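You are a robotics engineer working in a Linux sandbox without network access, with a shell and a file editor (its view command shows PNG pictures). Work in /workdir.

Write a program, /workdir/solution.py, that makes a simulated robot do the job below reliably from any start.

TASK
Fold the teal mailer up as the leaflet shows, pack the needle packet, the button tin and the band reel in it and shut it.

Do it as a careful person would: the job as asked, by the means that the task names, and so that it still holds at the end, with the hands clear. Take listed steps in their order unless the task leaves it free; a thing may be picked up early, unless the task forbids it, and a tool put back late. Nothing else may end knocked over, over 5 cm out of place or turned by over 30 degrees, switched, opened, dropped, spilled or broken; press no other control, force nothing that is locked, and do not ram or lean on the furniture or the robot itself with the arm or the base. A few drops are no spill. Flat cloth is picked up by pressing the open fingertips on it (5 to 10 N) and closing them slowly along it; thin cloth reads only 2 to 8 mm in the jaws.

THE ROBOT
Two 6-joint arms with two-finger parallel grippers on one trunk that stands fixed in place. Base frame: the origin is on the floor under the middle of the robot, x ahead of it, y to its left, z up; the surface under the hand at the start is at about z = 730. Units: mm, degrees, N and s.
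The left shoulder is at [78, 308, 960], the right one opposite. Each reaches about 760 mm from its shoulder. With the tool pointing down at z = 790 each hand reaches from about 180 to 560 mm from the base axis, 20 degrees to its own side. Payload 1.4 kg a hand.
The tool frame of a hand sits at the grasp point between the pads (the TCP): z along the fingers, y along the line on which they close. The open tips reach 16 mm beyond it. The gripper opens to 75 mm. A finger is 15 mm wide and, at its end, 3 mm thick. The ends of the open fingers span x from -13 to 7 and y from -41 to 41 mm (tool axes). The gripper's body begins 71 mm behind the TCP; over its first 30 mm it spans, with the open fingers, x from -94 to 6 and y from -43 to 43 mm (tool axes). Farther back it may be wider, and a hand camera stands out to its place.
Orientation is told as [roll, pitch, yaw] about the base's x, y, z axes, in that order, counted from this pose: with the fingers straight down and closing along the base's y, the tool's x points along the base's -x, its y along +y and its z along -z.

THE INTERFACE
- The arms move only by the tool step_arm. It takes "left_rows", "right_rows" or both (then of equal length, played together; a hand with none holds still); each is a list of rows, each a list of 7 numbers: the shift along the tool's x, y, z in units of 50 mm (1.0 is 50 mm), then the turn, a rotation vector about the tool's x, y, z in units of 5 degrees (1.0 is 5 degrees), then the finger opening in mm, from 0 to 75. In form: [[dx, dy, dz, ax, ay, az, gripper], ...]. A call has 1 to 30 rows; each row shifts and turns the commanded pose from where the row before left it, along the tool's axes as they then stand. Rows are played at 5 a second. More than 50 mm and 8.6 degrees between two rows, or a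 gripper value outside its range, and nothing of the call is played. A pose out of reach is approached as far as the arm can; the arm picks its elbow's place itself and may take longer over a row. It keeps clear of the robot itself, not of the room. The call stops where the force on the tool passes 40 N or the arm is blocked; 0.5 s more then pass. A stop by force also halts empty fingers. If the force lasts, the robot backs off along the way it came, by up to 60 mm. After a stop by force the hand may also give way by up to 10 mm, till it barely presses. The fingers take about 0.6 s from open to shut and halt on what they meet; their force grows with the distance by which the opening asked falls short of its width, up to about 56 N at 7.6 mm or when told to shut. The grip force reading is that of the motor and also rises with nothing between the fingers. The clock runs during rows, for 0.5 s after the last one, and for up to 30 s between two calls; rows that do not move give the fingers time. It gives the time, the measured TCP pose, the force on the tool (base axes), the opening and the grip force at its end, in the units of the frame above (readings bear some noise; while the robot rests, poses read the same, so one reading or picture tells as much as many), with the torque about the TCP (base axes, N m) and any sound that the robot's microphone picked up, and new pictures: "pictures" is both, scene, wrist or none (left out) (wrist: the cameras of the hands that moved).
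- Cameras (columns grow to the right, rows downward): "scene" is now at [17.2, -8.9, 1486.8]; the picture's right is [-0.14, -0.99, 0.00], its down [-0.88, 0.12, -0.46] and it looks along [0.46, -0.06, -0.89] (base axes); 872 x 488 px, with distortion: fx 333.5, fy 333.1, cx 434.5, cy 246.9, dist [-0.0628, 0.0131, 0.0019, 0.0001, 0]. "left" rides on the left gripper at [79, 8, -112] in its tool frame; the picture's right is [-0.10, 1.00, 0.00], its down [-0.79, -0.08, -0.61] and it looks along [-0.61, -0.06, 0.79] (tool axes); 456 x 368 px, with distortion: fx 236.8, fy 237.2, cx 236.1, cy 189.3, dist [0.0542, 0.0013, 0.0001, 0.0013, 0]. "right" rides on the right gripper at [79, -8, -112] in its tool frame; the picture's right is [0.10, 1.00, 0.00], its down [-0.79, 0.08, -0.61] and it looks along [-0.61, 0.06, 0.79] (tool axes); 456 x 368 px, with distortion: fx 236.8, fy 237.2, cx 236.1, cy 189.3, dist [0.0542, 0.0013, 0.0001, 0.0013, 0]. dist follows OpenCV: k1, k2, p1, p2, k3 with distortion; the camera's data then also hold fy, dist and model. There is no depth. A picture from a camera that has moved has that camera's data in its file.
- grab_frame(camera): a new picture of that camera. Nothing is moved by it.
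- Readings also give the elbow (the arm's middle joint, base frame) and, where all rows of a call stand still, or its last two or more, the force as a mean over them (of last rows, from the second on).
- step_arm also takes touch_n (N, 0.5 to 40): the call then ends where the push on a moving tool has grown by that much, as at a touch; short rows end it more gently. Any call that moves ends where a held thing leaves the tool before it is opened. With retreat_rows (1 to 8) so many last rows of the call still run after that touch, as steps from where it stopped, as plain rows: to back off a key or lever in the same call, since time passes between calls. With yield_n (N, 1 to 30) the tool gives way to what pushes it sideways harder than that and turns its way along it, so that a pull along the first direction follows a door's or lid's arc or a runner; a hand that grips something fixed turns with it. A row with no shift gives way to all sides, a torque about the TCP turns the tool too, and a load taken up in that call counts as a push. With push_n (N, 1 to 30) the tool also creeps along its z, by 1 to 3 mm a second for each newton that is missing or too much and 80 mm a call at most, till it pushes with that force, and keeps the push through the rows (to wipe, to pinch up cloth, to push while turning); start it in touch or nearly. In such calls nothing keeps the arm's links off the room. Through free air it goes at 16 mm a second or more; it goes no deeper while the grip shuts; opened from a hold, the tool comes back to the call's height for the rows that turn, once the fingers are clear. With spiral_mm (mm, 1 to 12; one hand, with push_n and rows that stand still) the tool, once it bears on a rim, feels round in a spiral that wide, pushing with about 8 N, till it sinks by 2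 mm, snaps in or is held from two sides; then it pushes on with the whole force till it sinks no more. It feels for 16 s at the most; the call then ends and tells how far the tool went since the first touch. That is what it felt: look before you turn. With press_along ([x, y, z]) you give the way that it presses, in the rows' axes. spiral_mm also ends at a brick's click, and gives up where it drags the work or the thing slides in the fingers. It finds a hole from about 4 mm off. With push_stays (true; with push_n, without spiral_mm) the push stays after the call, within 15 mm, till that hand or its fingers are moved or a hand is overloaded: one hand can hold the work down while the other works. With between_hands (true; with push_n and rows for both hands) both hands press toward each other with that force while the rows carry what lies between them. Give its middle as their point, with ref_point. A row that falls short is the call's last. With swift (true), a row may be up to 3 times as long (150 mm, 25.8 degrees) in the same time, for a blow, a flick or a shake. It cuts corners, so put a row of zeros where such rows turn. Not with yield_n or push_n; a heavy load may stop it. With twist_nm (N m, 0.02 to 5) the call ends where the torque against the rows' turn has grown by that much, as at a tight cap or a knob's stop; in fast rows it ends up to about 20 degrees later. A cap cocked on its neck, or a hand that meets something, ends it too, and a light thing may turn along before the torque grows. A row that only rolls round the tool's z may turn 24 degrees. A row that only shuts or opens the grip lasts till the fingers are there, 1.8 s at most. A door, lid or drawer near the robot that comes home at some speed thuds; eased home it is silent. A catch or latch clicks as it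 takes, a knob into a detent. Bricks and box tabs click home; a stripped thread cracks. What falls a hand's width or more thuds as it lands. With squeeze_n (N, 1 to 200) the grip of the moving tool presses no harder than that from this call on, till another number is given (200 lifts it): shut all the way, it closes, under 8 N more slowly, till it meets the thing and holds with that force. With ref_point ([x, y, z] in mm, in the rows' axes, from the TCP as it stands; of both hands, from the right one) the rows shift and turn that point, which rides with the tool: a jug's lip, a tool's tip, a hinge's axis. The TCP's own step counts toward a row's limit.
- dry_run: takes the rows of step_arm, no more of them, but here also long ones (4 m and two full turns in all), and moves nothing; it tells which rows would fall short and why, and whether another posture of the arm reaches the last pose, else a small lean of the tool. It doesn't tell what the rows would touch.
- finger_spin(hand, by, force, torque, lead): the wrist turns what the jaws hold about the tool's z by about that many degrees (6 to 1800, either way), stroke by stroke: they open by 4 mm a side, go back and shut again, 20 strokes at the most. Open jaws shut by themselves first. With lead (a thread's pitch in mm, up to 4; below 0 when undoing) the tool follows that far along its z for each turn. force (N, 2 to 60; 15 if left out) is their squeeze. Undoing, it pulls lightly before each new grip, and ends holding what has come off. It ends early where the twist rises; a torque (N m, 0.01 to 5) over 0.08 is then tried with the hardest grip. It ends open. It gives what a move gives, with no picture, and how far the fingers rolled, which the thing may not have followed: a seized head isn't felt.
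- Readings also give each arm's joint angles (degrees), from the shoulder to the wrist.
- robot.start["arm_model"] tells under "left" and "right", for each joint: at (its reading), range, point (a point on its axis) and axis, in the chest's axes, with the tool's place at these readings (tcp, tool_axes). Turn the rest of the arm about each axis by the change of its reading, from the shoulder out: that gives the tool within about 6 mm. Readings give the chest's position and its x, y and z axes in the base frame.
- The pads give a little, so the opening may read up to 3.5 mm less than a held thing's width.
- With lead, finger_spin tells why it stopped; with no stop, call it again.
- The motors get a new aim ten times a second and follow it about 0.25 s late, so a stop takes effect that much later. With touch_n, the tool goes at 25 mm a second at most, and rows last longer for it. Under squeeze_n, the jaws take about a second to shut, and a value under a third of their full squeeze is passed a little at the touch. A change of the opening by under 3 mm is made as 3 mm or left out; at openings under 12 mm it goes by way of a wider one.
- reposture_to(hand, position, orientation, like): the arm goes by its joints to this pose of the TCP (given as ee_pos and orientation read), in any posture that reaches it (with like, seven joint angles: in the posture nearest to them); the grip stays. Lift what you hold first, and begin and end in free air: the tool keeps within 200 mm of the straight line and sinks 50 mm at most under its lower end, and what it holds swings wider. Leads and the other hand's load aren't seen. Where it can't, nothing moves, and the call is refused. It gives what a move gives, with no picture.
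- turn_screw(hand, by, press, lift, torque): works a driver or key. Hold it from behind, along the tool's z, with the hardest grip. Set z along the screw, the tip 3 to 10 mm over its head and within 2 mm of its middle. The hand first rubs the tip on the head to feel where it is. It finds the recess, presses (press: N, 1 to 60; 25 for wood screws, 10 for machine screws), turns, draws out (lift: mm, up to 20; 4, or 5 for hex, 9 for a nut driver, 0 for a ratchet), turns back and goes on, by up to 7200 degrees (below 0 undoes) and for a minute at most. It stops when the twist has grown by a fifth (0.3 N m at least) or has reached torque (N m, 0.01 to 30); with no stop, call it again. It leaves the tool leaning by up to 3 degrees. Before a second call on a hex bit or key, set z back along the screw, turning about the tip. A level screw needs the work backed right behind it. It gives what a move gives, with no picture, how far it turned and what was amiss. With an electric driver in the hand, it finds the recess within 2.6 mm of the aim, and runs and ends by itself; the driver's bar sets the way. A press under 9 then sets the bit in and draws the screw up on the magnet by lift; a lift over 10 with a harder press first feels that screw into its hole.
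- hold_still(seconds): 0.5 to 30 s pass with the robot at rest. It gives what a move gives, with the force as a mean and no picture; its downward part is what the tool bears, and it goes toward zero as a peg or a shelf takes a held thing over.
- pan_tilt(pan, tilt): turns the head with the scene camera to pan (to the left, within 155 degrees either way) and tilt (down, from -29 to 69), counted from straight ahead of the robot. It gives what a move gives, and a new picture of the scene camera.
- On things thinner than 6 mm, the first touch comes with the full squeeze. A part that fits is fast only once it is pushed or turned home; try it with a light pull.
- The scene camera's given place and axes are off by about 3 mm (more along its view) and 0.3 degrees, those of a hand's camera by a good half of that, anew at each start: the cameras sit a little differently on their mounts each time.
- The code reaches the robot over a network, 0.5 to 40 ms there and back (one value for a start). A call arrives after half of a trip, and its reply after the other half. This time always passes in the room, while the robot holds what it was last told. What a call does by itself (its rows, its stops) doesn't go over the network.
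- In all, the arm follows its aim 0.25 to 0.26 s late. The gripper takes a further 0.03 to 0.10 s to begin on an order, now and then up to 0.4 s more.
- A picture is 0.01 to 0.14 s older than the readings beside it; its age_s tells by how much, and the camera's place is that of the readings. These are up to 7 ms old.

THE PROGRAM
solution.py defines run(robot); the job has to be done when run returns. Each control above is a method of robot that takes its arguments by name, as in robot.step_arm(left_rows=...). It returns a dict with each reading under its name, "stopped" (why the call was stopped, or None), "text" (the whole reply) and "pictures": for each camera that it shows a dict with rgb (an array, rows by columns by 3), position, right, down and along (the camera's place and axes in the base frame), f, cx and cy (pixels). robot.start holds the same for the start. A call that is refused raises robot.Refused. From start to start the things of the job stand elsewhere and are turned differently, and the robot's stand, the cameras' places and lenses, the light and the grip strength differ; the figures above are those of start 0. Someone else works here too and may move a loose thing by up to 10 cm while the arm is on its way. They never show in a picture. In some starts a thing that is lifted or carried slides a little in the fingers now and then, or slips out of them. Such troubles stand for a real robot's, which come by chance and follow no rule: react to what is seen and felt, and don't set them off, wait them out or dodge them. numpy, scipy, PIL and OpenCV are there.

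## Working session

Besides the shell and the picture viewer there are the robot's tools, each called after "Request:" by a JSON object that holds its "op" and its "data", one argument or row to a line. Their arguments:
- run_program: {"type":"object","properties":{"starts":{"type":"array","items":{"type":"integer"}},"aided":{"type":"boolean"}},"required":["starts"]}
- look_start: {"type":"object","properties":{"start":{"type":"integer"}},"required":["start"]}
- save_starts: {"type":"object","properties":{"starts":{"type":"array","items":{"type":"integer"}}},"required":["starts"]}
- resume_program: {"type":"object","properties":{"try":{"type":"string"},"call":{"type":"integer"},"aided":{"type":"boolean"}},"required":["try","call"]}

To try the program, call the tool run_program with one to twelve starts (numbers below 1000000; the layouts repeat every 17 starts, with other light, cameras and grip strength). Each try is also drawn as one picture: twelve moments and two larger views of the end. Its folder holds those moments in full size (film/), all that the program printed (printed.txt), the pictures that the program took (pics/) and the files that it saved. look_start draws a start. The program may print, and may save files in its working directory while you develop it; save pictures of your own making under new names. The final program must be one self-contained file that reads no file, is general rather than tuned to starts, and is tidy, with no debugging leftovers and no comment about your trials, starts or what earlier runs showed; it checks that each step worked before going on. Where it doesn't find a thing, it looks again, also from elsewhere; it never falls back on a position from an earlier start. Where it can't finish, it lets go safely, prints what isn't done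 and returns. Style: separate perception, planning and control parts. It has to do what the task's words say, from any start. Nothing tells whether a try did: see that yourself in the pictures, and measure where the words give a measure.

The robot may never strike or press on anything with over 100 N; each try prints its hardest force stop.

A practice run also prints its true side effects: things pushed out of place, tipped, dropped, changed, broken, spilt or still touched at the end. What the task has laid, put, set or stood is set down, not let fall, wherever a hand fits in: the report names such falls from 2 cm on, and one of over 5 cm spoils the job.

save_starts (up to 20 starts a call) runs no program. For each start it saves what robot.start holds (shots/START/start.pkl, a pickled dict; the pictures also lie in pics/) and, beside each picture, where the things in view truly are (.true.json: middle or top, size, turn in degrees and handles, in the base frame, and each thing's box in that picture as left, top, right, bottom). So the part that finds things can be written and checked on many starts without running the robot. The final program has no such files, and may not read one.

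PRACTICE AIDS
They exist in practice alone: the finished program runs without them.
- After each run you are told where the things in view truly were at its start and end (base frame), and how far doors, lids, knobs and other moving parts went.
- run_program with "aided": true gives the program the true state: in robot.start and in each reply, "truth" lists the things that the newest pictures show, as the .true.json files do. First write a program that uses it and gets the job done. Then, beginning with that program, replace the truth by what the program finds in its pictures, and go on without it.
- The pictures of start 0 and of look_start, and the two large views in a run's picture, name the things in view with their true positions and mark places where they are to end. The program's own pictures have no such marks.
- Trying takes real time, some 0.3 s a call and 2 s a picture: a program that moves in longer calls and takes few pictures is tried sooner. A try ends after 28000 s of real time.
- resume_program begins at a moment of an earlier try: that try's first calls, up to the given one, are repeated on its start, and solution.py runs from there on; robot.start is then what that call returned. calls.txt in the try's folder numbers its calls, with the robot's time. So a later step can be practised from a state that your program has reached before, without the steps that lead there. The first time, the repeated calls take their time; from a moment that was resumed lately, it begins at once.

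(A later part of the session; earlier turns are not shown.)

```bash
cd /workdir && ls && wc -l src/*.py dev/*.py && cat src/a_geometry.py
```

```text
__pycache__
dev
final.py
pics
runs
shots
solution.py
src
start0
   242 src/a_geometry.py
   282 src/b_perception.py
   114 src/b_things.py
    96 src/b_zcal.py
   215 src/c_control.py
   180 src/d_planning.py
   271 src/e_skills.py
    53 src/f_things.py
   171 src/g_job.py
   133 dev/bot2.py
    33 dev/box.py
    11 dev/brief.py
     2 dev/build.py
    32 dev/cal1.py
    28 dev/cal2.py
    30 dev/cal3.py
    22 dev/calposes.py
    12 dev/cam.py
    21 dev/coll.py
   278 dev/ex.py
    58 dev/fit0.py
    33 dev/fit1.py
    75 dev/harness.py
    96 dev/lib.py
     3 dev/outl.py
    19 dev/ov.py
    48 dev/scan.py
    16 dev/sheet.py
    17 dev/show.py
    35 dev/stub.py
    87 dev/stub2.py
    11 dev/t1.py
    11 dev/t2.py
    13 dev/top.py
  2748 total
"""Fold the teal mailer, pack the three things into it and shut it.

Parts: geometry (card and arm models), perception (model fits to pictures, arm
calibration), control (soft-joint motion), planning (where things go), skills and the job.
Units are mm, degrees and N.  The mailer's frame has X along its front wall, Y toward
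the lid and Z up from the table; a side is +1 (right) or -1 (left).
"""
import collections
import itertools

import cv2
import numpy as np
from scipy.optimize import least_squares

# ----------------------------------------------------------------------------- geometry

TABLE = 730.0
X, Y, Z = np.eye(3)
NO_FORCE = np.zeros(3)
LEFT, HEAD, RIGHT = -1, 0, 1
SIDES = (LEFT, RIGHT)
NAME = {LEFT: "left", HEAD: "scene", RIGHT: "right"}


class Failed(Exception):
    """A step did not give what it should."""


def rot(vector):
    """Rotation matrix of a rotation vector in degrees."""
    return cv2.Rodrigues(np.radians(np.asarray(vector, float)))[0]


def rot_vector(matrix):
    """Rotation vector in degrees of a rotation matrix."""
    sine = np.array([matrix[2, 1] - matrix[1, 2], matrix[0, 2] - matrix[2, 0], matrix[1, 0] - matrix[0, 1]]) / 2
    if np.trace(matrix) > 2.99:
        return np.degrees(sine * (1 + sine @ sine / 6))
    return np.degrees(cv2.Rodrigues(np.ascontiguousarray(matrix))[0].ravel())


def norm(vector):
    return float(np.linalg.norm(vector))


def unit(vector):
    return np.asarray(vector, float) / norm(vector)


def wrap(angle, period=360.0):
    return (angle + period / 2) % period - period / 2


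def at(side, x, y, z):
    """A point or vector given for the right side, mirrored for the left."""
    return np.array([side * x, y, z], float)


FINGERS_DOWN = np.diag([-1.0, 1.0, -1.0])


def aim(side, heading, tilt, roll=0.0, lean=0.0):
    """Tool axes in the mailer's frame, given for the right hand and mirrored for the left.

    The fingers are tilted from straight down toward the heading (0 is +Y, 90 is inward).
    """
    return (rot(Z * (side * heading + 90)) @ rot(-Y * tilt) @ rot(X * side * lean)
            @ FINGERS_DOWN @ rot(Z * side * roll))


def _panels():
    """name: (parent, a point of the crease, outward direction, convex outline) of the flat blank."""
    def both(half):
        return half + [(-x, y) for x, y in half[::-1]]

    panels = {
        "base": (None, (0, 0), (1, 0), both([(93, -54), (93, 54)])),
        "front": ("base", (0, -54), (0, -1), both([(90, -116.7), (90, -54)])),
        "back": ("base", (0, 54), (0, 1), both([(90, 54), (90, 116.7)])),
        "lid": ("back", (0, 117), (0, 1), both([(82, 117), (82, 221.5)])),
        "tuck": ("lid", (0, 221.5), (0, 1),
                 both([(76.5, 221.5), (76.5, 255), (74, 265), (68, 272.5), (58, 276.5), (50, 277)])),
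    }
    ear = [(90, 57.3), (135, 57.3), (139, 61), (139, 98.5), (113, 113), (90, 114.5)]
    right = {
        "front ear": ("front", 90, [(x, -y) for x, y in ear]),
        "back ear": ("back", 90, ear),
        "wing": ("lid", 82, [(82, 119.5), (95, 122.5), (105, 128.5), (120.5, 142.6), (134.7, 163), (134.7, 195.6),
                             (82, 214.2)]),
        "outer": ("base", 93, [(93, -54.5), (156, -54.5), (156, 54.5), (93, 54.5)]),
        "top": ("outer", 156, [(156, -50.5), (163, -50.5), (163, 50.5), (156, 50.5)]),
        "inner": ("top", 163, [(163, -50.5), (222.3, -47.5), (222.3, 47.5), (163, 50.5)]),
    }
    for side in SIDES:
        for name, (parent, crease, outline) in right.items():
            parent = part(side, parent) if parent in right else parent
            panels[part(side, name)] = (parent, (side * crease, 0), (side, 0), [(side * x, y) for x, y in outline])
    return panels


def part(side, name):
    return f"{NAME[side]} {name}"


PANELS = _panels()
HALF_CARD = 1.5
THUMB_NOTCH = 11.0


def panel_frames(folds):
    """name: (R, t) taking flat coordinates (height from mid-card) to the mailer's frame."""
    frames = {}
    for name, (parent, crease, outward, _) in PANELS.items():
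        if parent is None:
            frames[name] = (np.eye(3), Z * HALF_CARD)
            continue
        turn = rot(np.array([outward[1], -outward[0], 0]) * folds.get(name, 0.0))
        crease = np.array([*crease, 0.0])
        R, t = frames[parent]
        frames[name] = (R @ turn, t + R @ (crease - turn @ crease))
    return frames


def on(folds, name, x, y, out=0.0):
    """Flat point (x, y) of a panel, `out` mm from mid-card toward the outside, in the mailer's frame."""
    R, t = panel_frames(folds)[name]
    return R @ [x, y, -out] + t


class Mailer:
    """What is believed of the mailer: its pose in the base frame and the angles of its creases."""

    POSE = ("x", "y", "z", "roll", "pitch", "yaw")

    def __init__(self, **values):
        self.values = {"x": 0.0, "y": 0.0, "z": TABLE, "roll": 0.0, "pitch": 0.0, "yaw": 0.0, **values}
        v = self.values
        self.origin = np.array([v["x"], v["y"], v["z"]], float)
        self.yaw = v["yaw"]
        self.axes = rot(Z * v["yaw"]) @ rot([v["roll"], v["pitch"], 0.0])
        self.folds = {name: angle for name, angle in v.items() if name not in self.POSE}

    def __getitem__(self, name):
        return self.values.get(name, 0.0)

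    def but(self, changes=None, **more):
        return Mailer(**{**self.values, **(changes or {}), **more})

    def world(self, points):
        return np.asarray(points, float) @ self.axes.T + self.origin

    def local(self, points):
        return (np.asarray(points, float) - self.origin) @ self.axes


ROOM = Mailer(yaw=-90.0)    # a frame on the table's plane under the robot: X to the right, Y ahead

JOINTS = [0, 1, 3, 4, 5, 6]
WRIST_CENTRE = np.array([-44.0, 0.0, -167.0])
TIP = 16.0
FINGER_SPHERES = 16


class Chain:
    """Forward and inverse kinematics of one arm, from the robot's arm model."""

    def __init__(self, start, side):
        model = start["arm_model"][NAME[side]]
        chest = np.array(start["chest position"], float)
        self.side = side
        self.zero = np.array(model["at"], float)[JOINTS]
        self.range = np.array(model["range"], float)[JOINTS]
        self.points = np.array(model["point"], float)[JOINTS] + chest
        self.axes = np.array([unit(axis) for axis in np.array(model["axis"], float)[JOINTS]])
        self.tcp = np.array(model["tcp"], float) + chest
        u, _, vt = np.linalg.svd(np.array(model["tool_axes"], float).T)
        self.tool = u @ vt

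    def links(self, q):
        """TCP, tool axes, and a point and the axis of each joint."""
        R, t, points, axes = np.eye(3), np.zeros(3), [], []
        for point, axis, angle in zip(self.points, self.axes, q - self.zero):
            points.append(R @ point + t)
            axes.append(R @ axis)
            turn = rot(axis * angle)
            t = t + R @ (point - turn @ point)
            R = R @ turn
        return R @ self.tcp + t, R @ self.tool, np.array(points), np.array(axes)

    def pose(self, q):
        return self.links(q)[:2]

    def solve(self, p, R, seed=None):
        """Joint angles for a TCP pose, near the seed or in the usual posture, and the error left."""
        if seed is None:
            wrist = p + R @ WRIST_CENTRE - self.points[0]
            seed = [self.side * np.degrees(np.arctan2(wrist[1], wrist[0])), 30, 70, 30, 90, 0]
        q = np.array(seed, float)
        for _ in range(60):
            p_now, R_now, points, axes = self.links(q)
            error = np.r_[p - p_now, 3 * rot_vector(R @ R_now.T)]
            if np.abs(error).max() < 0.02:
                break
            jacobian = np.vstack([np.radians(np.cross(axes, p_now - points)).T, 3 * axes.T])
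            step = np.linalg.solve(jacobian.T @ jacobian + 1e-3 * np.eye(6), jacobian.T @ error)
            q += step * min(1.0, 20 / np.abs(step).max())
        return q, norm(error)

    def margin(self, q):
        """Degrees to the nearest joint limit."""
        return float(np.minimum(q - self.range[:, 0], self.range[:, 1] - q).min())

    def gravity(self, q):
        """Torque in N m that the arm's own weight puts on each joint."""
        _, R, points, axes = self.links(q)
        masses = [(1, 1.3, (points[1] + points[2]) / 2), (2, 1.0, (points[2] + points[3]) / 2),
                  (3, 0.45, points[3]), (4, 0.4, points[4]), (5, 0.75, points[5] + R[:, 2] * 50)]
        torque = np.zeros(6)
        for link, mass, centre in masses:
            arms, ax = centre - points[:link + 1], axes[:link + 1]
            torque[:link + 1] += 9.81e-3 * mass * (arms[:, 0] * ax[:, 1] - arms[:, 1] * ax[:, 0])
        return torque

    def spheres(self, q, opening):
        """Centres and radii of spheres that roughly fill the arm; those of the fingers come first."""
        p, R, points, axes = self.links(q)
        finger = [(0, 12, 3), (-2, -4, 4), (-16, -6, 3), (-2, -25, 7), (-30, -25, 6), (-4, -52, 11),
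                  (-45, -50, 11), (-86, -62, 11)]
        hand = [(x, f * (opening / 2 + r), z, r) for x, z, r in finger for f in (-1, 1)]
        hand += [(x, y, -80, 12) for x in (-80, -44, -6) for y in (-31, 31)]
        hand += [(-44, 0, z, 31) for z in (-95, -125, -155, -185)]
        hand += [(79, -8 * self.side, -112, 17), (50, 0, -112, 8), (20, 0, -112, 8)]
        hand = np.array(hand, float)
        wrist = p + R @ WRIST_CENTRE
        ahead = unit(points[4] - wrist)
        up = np.cross(axes[3], ahead)
        up *= np.sign(up @ (points[3] - wrist))
        arm = [(*(wrist + ahead * 45), 31), (*(wrist + ahead * 68), 31), (*(wrist + ahead * 50 + up * 40), 28)]
        arm += [(*(points[3] + axes[3] * a), 33) for a in (-15, 15)]
        arm += [(*(points[2] + (points[3] - points[2]) * u), 38) for u in (0.8, 0.6, 0.4, 0.2)]
        arm = np.array(arm)
        return np.vstack([hand[:, :3] @ R.T + p, arm[:, :3]]), np.r_[hand[:, 3], arm[:, 3]]
```

```bash
cd /workdir && cat src/c_control.py src/d_planning.py
```

```text
# ------------------------------------------------------------------------------ control

To = collections.namedtuple("To", "tip axes opening force", defaults=(None,) * 4)
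To.__doc__ = "A waypoint: a fingertip's place, the tool's axes, the opening and the push.  What is left out stays."
PAUSE = To()

STIFFNESS = np.array([80.0, 80, 80, 10, 10, 10])    # N m per radian of each joint's servo
FRICTION = np.array([0.17, 0.66, 0.35, 0.2, 0.3, 0.3])    # degrees by which a moving motor trails
BACKLASH = np.array([0.13, 0, 0, 0, 0, 0])
FLEX = 0.08    # a link gives by this share of its servo's give
TRIM_LIMIT = np.array([2.0, 2, 2, 8, 8, 8])


class Arm:
    """One arm: where its joints stand, and what it was last told."""

    def __init__(self, start, side):
        self.side, self.name, self.chain = side, NAME[side], Chain(start, side)
        self.errors = ArmErrors(self.chain)
        self.opening = 75.0
        self.read(start)
        self.restart()

    def read(self, reply):
        roll, pitch, yaw = reply[self.name + "_orientation"]
        axes = rot(Z * yaw) @ rot(Y * pitch) @ rot(X * roll) @ FINGERS_DOWN
        self.motors = self.chain.solve(np.array(reply[self.name + "_ee_pos"], float), axes,
                                       np.array(reply[self.name + "_joint angles"], float)[JOINTS])[0]
        self.gap = float(reply[self.name + "_opening"])

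    def restart(self):
        """The robot's command starts afresh from where the arm stands."""
        self.goal, self.command = self.motors, self.motors
        self.slide, self.trim, self.force = np.zeros(6), np.zeros(6), NO_FORCE

    @property
    def give(self):
        """Degrees by which a load holds each motor off its command."""
        return self.command - self.motors - FRICTION * self.slide

    @property
    def joints(self):
        return self.motors - BACKLASH * self.slide - FLEX * self.give

    def finger(self, finger, opening=None):
        """The end of one finger (+1, -1), or the point between both (0), in tool axes."""
        return np.array([0.0, finger * ((self.opening if opening is None else opening) / 2 + 1), TIP])

    def reach(self, p, R, seed=None):
        """The joint angles at which the TCP truly has this pose."""
        q, error = self.errors.joints_for(p, R, seed)
        if error > 1 or self.chain.margin(q) < 1.5:
            raise Failed(f"the {self.name} hand cannot reach {np.round(p)}")
        return q

    def leverage(self, q, lever):
        """Joint torques in N m per newton at a point that lies `lever` from the TCP."""
        p, _, points, axes = self.chain.links(q)
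        return np.cross(axes, p + lever - points) / 1000

    def row(self, q, opening, force, lever):
        """The step_arm row that brings the soft joints to q while the point at `lever` exerts the force."""
        self.slide = np.clip(self.slide + (q - self.goal) / 0.15, -1, 1)
        give = (1 + FLEX) * np.degrees(self.leverage(q, lever) @ force / STIFFNESS)
        command = q + self.trim + (FRICTION + BACKLASH) * self.slide + give
        p, R = self.chain.pose(self.command)
        while True:
            p_next, R_next = self.chain.pose(command)
            shift, turn = R.T @ (p_next - p), rot_vector(R.T @ R_next)
            if norm(shift) < 49 and norm(turn) < 8.4:
                break
            command = self.command + 0.9 * (command - self.command)
        self.goal, self.command, self.opening, self.force = q, command, opening, force
        return [float(v) for v in (*(shift / 50), *(turn / 5), opening)]


class Rig:
    """Both arms and the cameras.  Waypoints count in the mailer's frame unless another is named."""

    def __init__(self, robot):
        self.robot = robot
        self.arms = {side: Arm(robot.start, side) for side in SIDES}
        self.calibration = Calibration({side: arm.chain for side, arm in self.arms.items()})
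        self.mailer = Mailer(x=400.0)

    def calibrate(self, calibration):
        self.calibration = calibration
        for side, arm in self.arms.items():
            arm.errors = calibration.arms[side]

    def turn_head(self, pan):
        self.take(self.robot.pan_tilt(pan=pan, tilt=62))

    def view(self, camera=HEAD):
        """A new picture, with its camera's true pose and with the arms masked."""
        picture = self.robot.grab_frame(camera=NAME[camera])["pictures"][NAME[camera]]
        position, axes = told_pose(picture)
        if camera == HEAD:
            shot = Shot(HEAD, None, (position, axes))
        else:
            p, R = self.arms[camera].chain.pose(self.arms[camera].motors)
            shot = Shot(camera, self.arms[camera].joints, (R.T @ (position - p), R.T @ axes))
        view = View(picture, *self.calibration.camera_pose(shot))
        view.shot = shot
        for side, arm in self.arms.items():
            view.hide_gripper(*arm.errors.tool_pose(arm.joints), arm.gap)
            if side != camera:
                centres, radii = arm.errors.spheres(arm.joints, arm.gap)
                view.hide(centres[FINGER_SPHERES:], radii[FINGER_SPHERES:] + 7)
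        return view

    def tip(self, side, finger=0, goal=False, frame=None):
        """Where a fingertip is (or is meant to be), and the tool's axes."""
        arm, frame = self.arms[side], frame or self.mailer
        p, R = arm.errors.tool_pose(arm.goal if goal else arm.joints)
        return frame.local(p + R @ arm.finger(finger)), frame.axes.T @ R

    def push(self, side, finger=0):
        """The force that a fingertip exerts, from how far the motors trail their command."""
        arm = self.arms[side]
        leverage = arm.leverage(arm.joints, arm.errors.tool_pose(arm.joints)[1] @ arm.finger(finger))
        torque = np.radians(arm.give) * STIFFNESS
        weight = 1 / (np.radians(FRICTION + 0.15) * STIFFNESS)
        return np.linalg.lstsq(leverage * weight[:, None], torque * weight, rcond=None)[0] @ self.mailer.axes

    def steps(self, side, path, finger, frame, step, by_joints):
        """The path cut into rows: (joints, opening, force, lever) each."""
        arm = self.arms[side]
        tip, axes = self.tip(side, finger, True, frame)
        now, q, rows = To(tip, axes, arm.opening, arm.force @ frame.axes), arm.goal, []
        for way in path:
            way = To(*[old if new is None else np.asarray(new, float) for old, new in zip(now, way)])
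            turn = rot_vector(now.axes.T @ way.axes)
            count = max(1, norm(way.tip - now.tip) / step, norm(turn) / 6.5, norm(way.force - now.force) / 1.5,
                        abs(way.opening - now.opening) / 15 * abs(finger))
            if by_joints:
                R = frame.axes @ way.axes
                q_from, q_to = q, arm.reach(frame.world(way.tip) - R @ arm.finger(finger, way.opening), R)
                count = max(count, np.abs(q_to - q_from).max() / 4.5)
            for u in np.linspace(0, 1, int(np.ceil(count - 1e-3)) + 1)[1:]:
                opening = float(now.opening + (way.opening - now.opening) * (u if finger else 1))
                R = frame.axes @ now.axes @ rot(turn * u)
                lever = R @ arm.finger(finger, opening)
                if by_joints:
                    q = q_from + (q_to - q_from) * u
                else:
                    q = arm.reach(frame.world(now.tip + (way.tip - now.tip) * u) - lever, R, q)
                rows.append((q, opening, frame.axes @ (now.force + (way.force - now.force) * u), lever))
            now = way
        return rows

    def move(self, paths, fingers=None, frame=None, step=20.0, by_joints=False, trim=None, **options):
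        """Play paths (side: waypoints) together.

        `fingers` tells which fingertip the waypoints mean.  `trim` is the share of the present
        joint error to add to the command from now on; without it, earlier trim fades out.
        """
        plan = {side: self.steps(side, path, (fingers or {}).get(side, 0), frame or self.mailer, step, by_joints)
                for side, path in paths.items()}
        count = max(map(len, plan.values()))
        trims = {}
        for side, rows in plan.items():
            arm = self.arms[side]
            rows += rows[-1:] * (count - len(rows))
            final = np.zeros(6) if trim is None else arm.trim + trim * (arm.goal - arm.joints)
            trims[side] = np.linspace(arm.trim, final.clip(-TRIM_LIMIT, TRIM_LIMIT), count + 1)[1:]
        return self.play(plan, trims, options)

    def play(self, plan, trims, options, tries=3):
        count = len(next(iter(plan.values())))
        for first in range(0, count, 30):
            rows = {}
            for side, steps in plan.items():
                arm, rows[NAME[side] + "_rows"] = self.arms[side], []
                for index in range(first, min(count, first + 30)):
                    arm.trim = trims[side][index]
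                    rows[NAME[side] + "_rows"].append(arm.row(*steps[index]))
            reply = self.take(self.robot.step_arm(**rows, **options))
            short = [arm for arm in self.arms.values() if any(key.startswith(arm.name + " hand") for key in reply)]
            if reply["stopped"] or short:
                return self.after_stop(reply, plan, trims, options, first, short, tries)
        return reply

    def after_stop(self, reply, plan, trims, options, first, short, tries):
        """A grip that slid along the card ends a call too: then go on from there.  Other stops fail."""
        resting = {side: (arm.goal, arm.opening, arm.force, arm.errors.tool_pose(arm.goal)[1] @ arm.finger(0))
                   for side, arm in self.arms.items() if side not in plan}
        for arm in self.arms.values() if reply["stopped"] else short:
            arm.restart()
        if short or "left the tool" not in reply["stopped"] or not tries:
            raise Failed(reply["stopped"] or f"the {short[0].name} hand fell short")
        apart = sum(np.array([norm(step[0] - self.arms[side].joints) for step in steps[first:first + 30]])
                    for side, steps in plan.items())
        first += int(apart.argmin())
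        plan = {side: steps[first:first + 1] * 2 + steps[first:] for side, steps in plan.items()}
        count = len(next(iter(plan.values())))
        plan.update({side: [step] * count for side, step in resting.items()})
        return self.play(plan, {side: np.zeros((count, 6)) for side in plan}, options, tries - 1)

    def go(self, side, *path, finger=0, **options):
        return self.move({side: path}, {side: finger}, **options)

    def fly(self, side, *path, **options):
        """Go through free air, by the joints."""
        return self.go(side, *path, step=35.0, by_joints=True, **options)

    def wait(self, seconds):
        return self.take(self.robot.hold_still(seconds=seconds))

    def take(self, reply):
        for arm in self.arms.values():
            arm.read(reply)
        return reply


# ----------------------------------------------------------------------------- planning

def home(side):
    return To(at(side, 400, 340, 230), aim(side, 0, 10), 75, NO_FORCE)


def radial(side, point):
    """Heading, in the room's frame, and distance of a base-frame point from this side's shoulder."""
    ahead, inward = point[0] - 60, 300 + side * point[1]
    return np.degrees(np.arctan2(inward, ahead)), np.hypot(ahead, inward)


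def body_clearance(centres, radii):
    """Distance of an arm's spheres from the robot's own platform, shoulders and mast."""
    x, y, z = centres.T
    platform = np.hypot(np.maximum(x - 173, 0), np.maximum(z - 853, 0)) - radii
    shoulder = np.where(z < 1010, np.hypot(x - 60, np.abs(y) - 300) - radii - 60, np.inf)[:-4]
    return min(platform.min(), shoulder.min(), (np.hypot(x, y) - radii - 40).min())


def leaflet_clearance(centres, radii, foot):
    return (foot - 15 + 0.3 * (centres[:, 2] - TABLE) - centres[:, 0] - radii).min()


def posture(rig, side, way, frame=ROOM):
    """The joint angles for a waypoint if the arm takes it with ease, else None."""
    arm, R = rig.arms[side], frame.axes @ way.axes
    try:
        q = arm.reach(frame.world(way.tip) - R[:, 2] * TIP, R)
    except Failed:
        return None
    easy = arm.chain.margin(q) > 8 and q[2] > 20 and body_clearance(*arm.errors.spheres(q, way.opening)) > 10
    return q if easy else None


def survey_poses(rig, side, foot, count, seed):
    """Poses from which the hand's camera sees the blank, in postures as unlike each other as may be."""
    arm, target, found = rig.arms[side], ROOM.local(rig.mailer.world([0, 50, 0])), []
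    low, high = [-20, 0, -95, -70, -70, 210], [125, 62, 135, 70, 70, 330]
    for heading, tilt, roll, dx, dy, distance in np.random.default_rng(seed).uniform(low, high, (700, 6)):
        axes = aim(side, heading, tilt, roll)
        along = axes @ [-0.61, 0, 0.79]
        way = To(target + [dx, dy, 0] - along * distance + axes @ [-79, 0, 128], axes, 75)
        q = posture(rig, side, way) if along[2] < -0.5 and 45 < way.tip[2] < 210 else None
        if q is not None:
            centres, radii = arm.errors.spheres(q, 75)
            if (leaflet_clearance(centres, radii, foot) > 15 and (centres[:, 2] - radii).min() > TABLE + 40
                    and (side * centres[:, 1]).max() < 170):
                found.append((q, way))
    scale, chosen = np.array([1.5, 1.5, 1, 1.5, 1.5, 0.5]), []
    for _ in range(min(count, len(found))):
        others = [q for q, _ in chosen] or [np.mean([q for q, _ in found], 0)]
        chosen.append(max(found, key=lambda option: min(norm((option[0] - q) * scale) for q in others)))
    return [way for _, way in sorted(chosen, key=lambda option: option[0][5])]


def between(a, b, share):
    """The mailer's pose on its way from a to b."""
    x, y, _ = a.origin + share * (b.origin - a.origin)
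    return a.but(x=x, y=y, yaw=a.yaw + share * wrap(b.yaw - a.yaw))


def apart(a, b):
    """About how far the mailer's outer parts lie from each other in two poses."""
    return norm(a.origin - b.origin) + 2.5 * abs(wrap(a.yaw - b.yaw))


NEAREST_PRESS = 295.0    # nearer to the robot than this, the table may end
DRAG_POINTS = [(0, -90), (0, 0), (0, 85), (0, 245)] + [(side * x, y) for side in SIDES for x, y in
                                                        ((185, 0), (120, 0), (55, -85), (55, 85), (55, 180))]


def plan_drag(rig, goal, foot):
    """For each hand the flat point that it presses and its axes, to slide the blank to the goal; or None."""
    poses = [between(rig.mailer, goal, share) for share in (0, 0.5, 1)]
    options = {side: [] for side in SIDES}
    for side, point, swing in itertools.product(SIDES, DRAG_POINTS, (0, 55, -40)):
        spots = [pose.world([*point, 3]) for pose in poses]
        heading, distance = radial(side, spots[1])
        axes = aim(side, heading + swing, np.interp(distance, [400, 620], [18, 45]))
        if min(spot[0] for spot in spots) < NEAREST_PRESS or (swing and distance > 480):
            continue
        joints = [posture(rig, side, To(ROOM.local(spot + Z * up), axes, 0))
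                  for spot, up in zip(spots + spots[::2], (0, 0, 0, 50, 50))]
        if all(q is not None for q in joints):
            spheres = [rig.arms[side].errors.spheres(q, 0) for q in joints[:3]]
            if min(leaflet_clearance(*s, foot) for s in spheres) > 0:
                options[side].append((np.array([*point, 3.0]), axes, spheres, 0.4 * abs(swing) + 0.7 * max(0, distance - 420)))

    def merit(pair):
        (a, _, spheres_a, cost_a), (b, _, spheres_b, cost_b) = pair
        gap = min((np.linalg.norm(ca[:, None] - cb, axis=2) - ra[:, None] - rb).min()
                  for (ca, ra), (cb, rb) in zip(spheres_a, spheres_b))
        return min(norm(a - b), 320) - cost_a - cost_b if gap > 30 and norm(a - b) > 140 else -np.inf

    best = max(itertools.product(*options.values()), key=merit, default=None)
    return None if best is None or merit(best) == -np.inf else {side: o[:2] for side, o in zip(SIDES, best)}


class Floor:
    """The part of the table that has to be free of things: a map of the distance from it."""

    CELL = 5.0

    def __init__(self, polygons):
        self.grid = table_grid(self.CELL)
        free = np.ones(self.grid[0].shape, np.uint8)
        for polygon in polygons:
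            cv2.fillConvexPoly(free, self.cells(polygon)[:, ::-1].copy(), 0)
        self.distance = cv2.distanceTransform(free, cv2.DIST_L2, 5) * self.CELL

    def cells(self, points):
        return ((np.asarray(points)[..., :2] - [self.grid[0][0, 0], self.grid[1][0, 0]]) / self.CELL).round().astype(np.int32)

    def room(self, point):
        return self.distance[tuple(np.clip(self.cells(point), 0, np.array(self.distance.shape) - 1))]


def swept(mailer, goal):
    """Base-frame outlines of the flat blank on its way to the goal."""
    return [between(mailer, goal, share).world(outline) for share in np.linspace(0, 1, 12) for outline in OUTLINES]


WORK_ZONE = [np.array([(150, -245), (640, -245), (640, 245), (150, 245)]),
             np.array([(385, -330), (480, -330), (480, 330), (385, 330)])]


def grasp_headings(thing, side):
    """Headings in the room's frame with which the jaws can take the thing, the easiest first."""
    heading, _ = radial(side, thing.place)
    if thing.kind == "packet":
        heading += wrap(side * thing.yaw - heading, 180)
        return [heading, wrap(heading + 180)]
    return [heading + turn for turn in (0, 30, -30, 60, -60, 90)]


def grip_height(axes):
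    """How high over its floor the fingers' end takes a thing."""
    return 3 + 6 * abs(axes[2, 0])


def can_handle(rig, side, place, axes, others):
    """Whether the open hand can go down to this place with these axes, clear of the other things."""
    joints = [posture(rig, side, To(ROOM.local(place) + Z * up, axes, 75)) for up in (5, 75)]
    if any(q is None for q in joints):
        return False
    centres, radii = rig.arms[side].errors.spheres(joints[0], 75)
    low = centres[:, 2] - radii < TABLE + THING_HEIGHT + 4
    return all((np.linalg.norm((centres - other.place)[low, :2], axis=1) - radii[low]).min() > other.radius
               for other in others)


def plan_grasp(rig, thing, others, tilts=(10, 20, -10, 33, -22, 45), sides=SIDES):
    """The hand, heading and tilt with which to take the thing, or None."""
    for side in sorted(sides, key=lambda side: side * thing.place[1]):
        for tilt, heading in itertools.product(tilts, grasp_headings(thing, side)):
            if can_handle(rig, side, thing.place, aim(side, heading, tilt), others):
                return side, heading, tilt
    return None


def plan_parking(rig, side, thing, tilt, others, floor):
    """A free place out of the way where this hand can set the thing down, and the heading for it; or None."""
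    widest = max([330.0] + [-side * other.place[1] for other in (thing, *others) if abs(other.place[1]) < 430])
    places = [np.array([x, -side * y, TABLE]) for x in range(315, 570, 15) for y in np.arange(widest, 200, -15)]
    places = [p for p in places if floor.room(p) > thing.radius + 12
              and all(norm(p - other.place) > thing.radius + other.radius + 35 for other in others)]
    for place in sorted(places, key=lambda p: 0.15 * norm(p - thing.place) - min(floor.room(p), 65)):
        for swing in (0, 30):
            heading = radial(side, place)[0] + swing
            if can_handle(rig, side, place, aim(side, heading, tilt), others):
                return place, heading
    return None


def distance_to_way(point, a, b):
    share = np.clip((point - a) @ (b - a) / max(1.0, (b - a) @ (b - a)), 0, 1)
    return norm(a + share * (b - a) - point)
```

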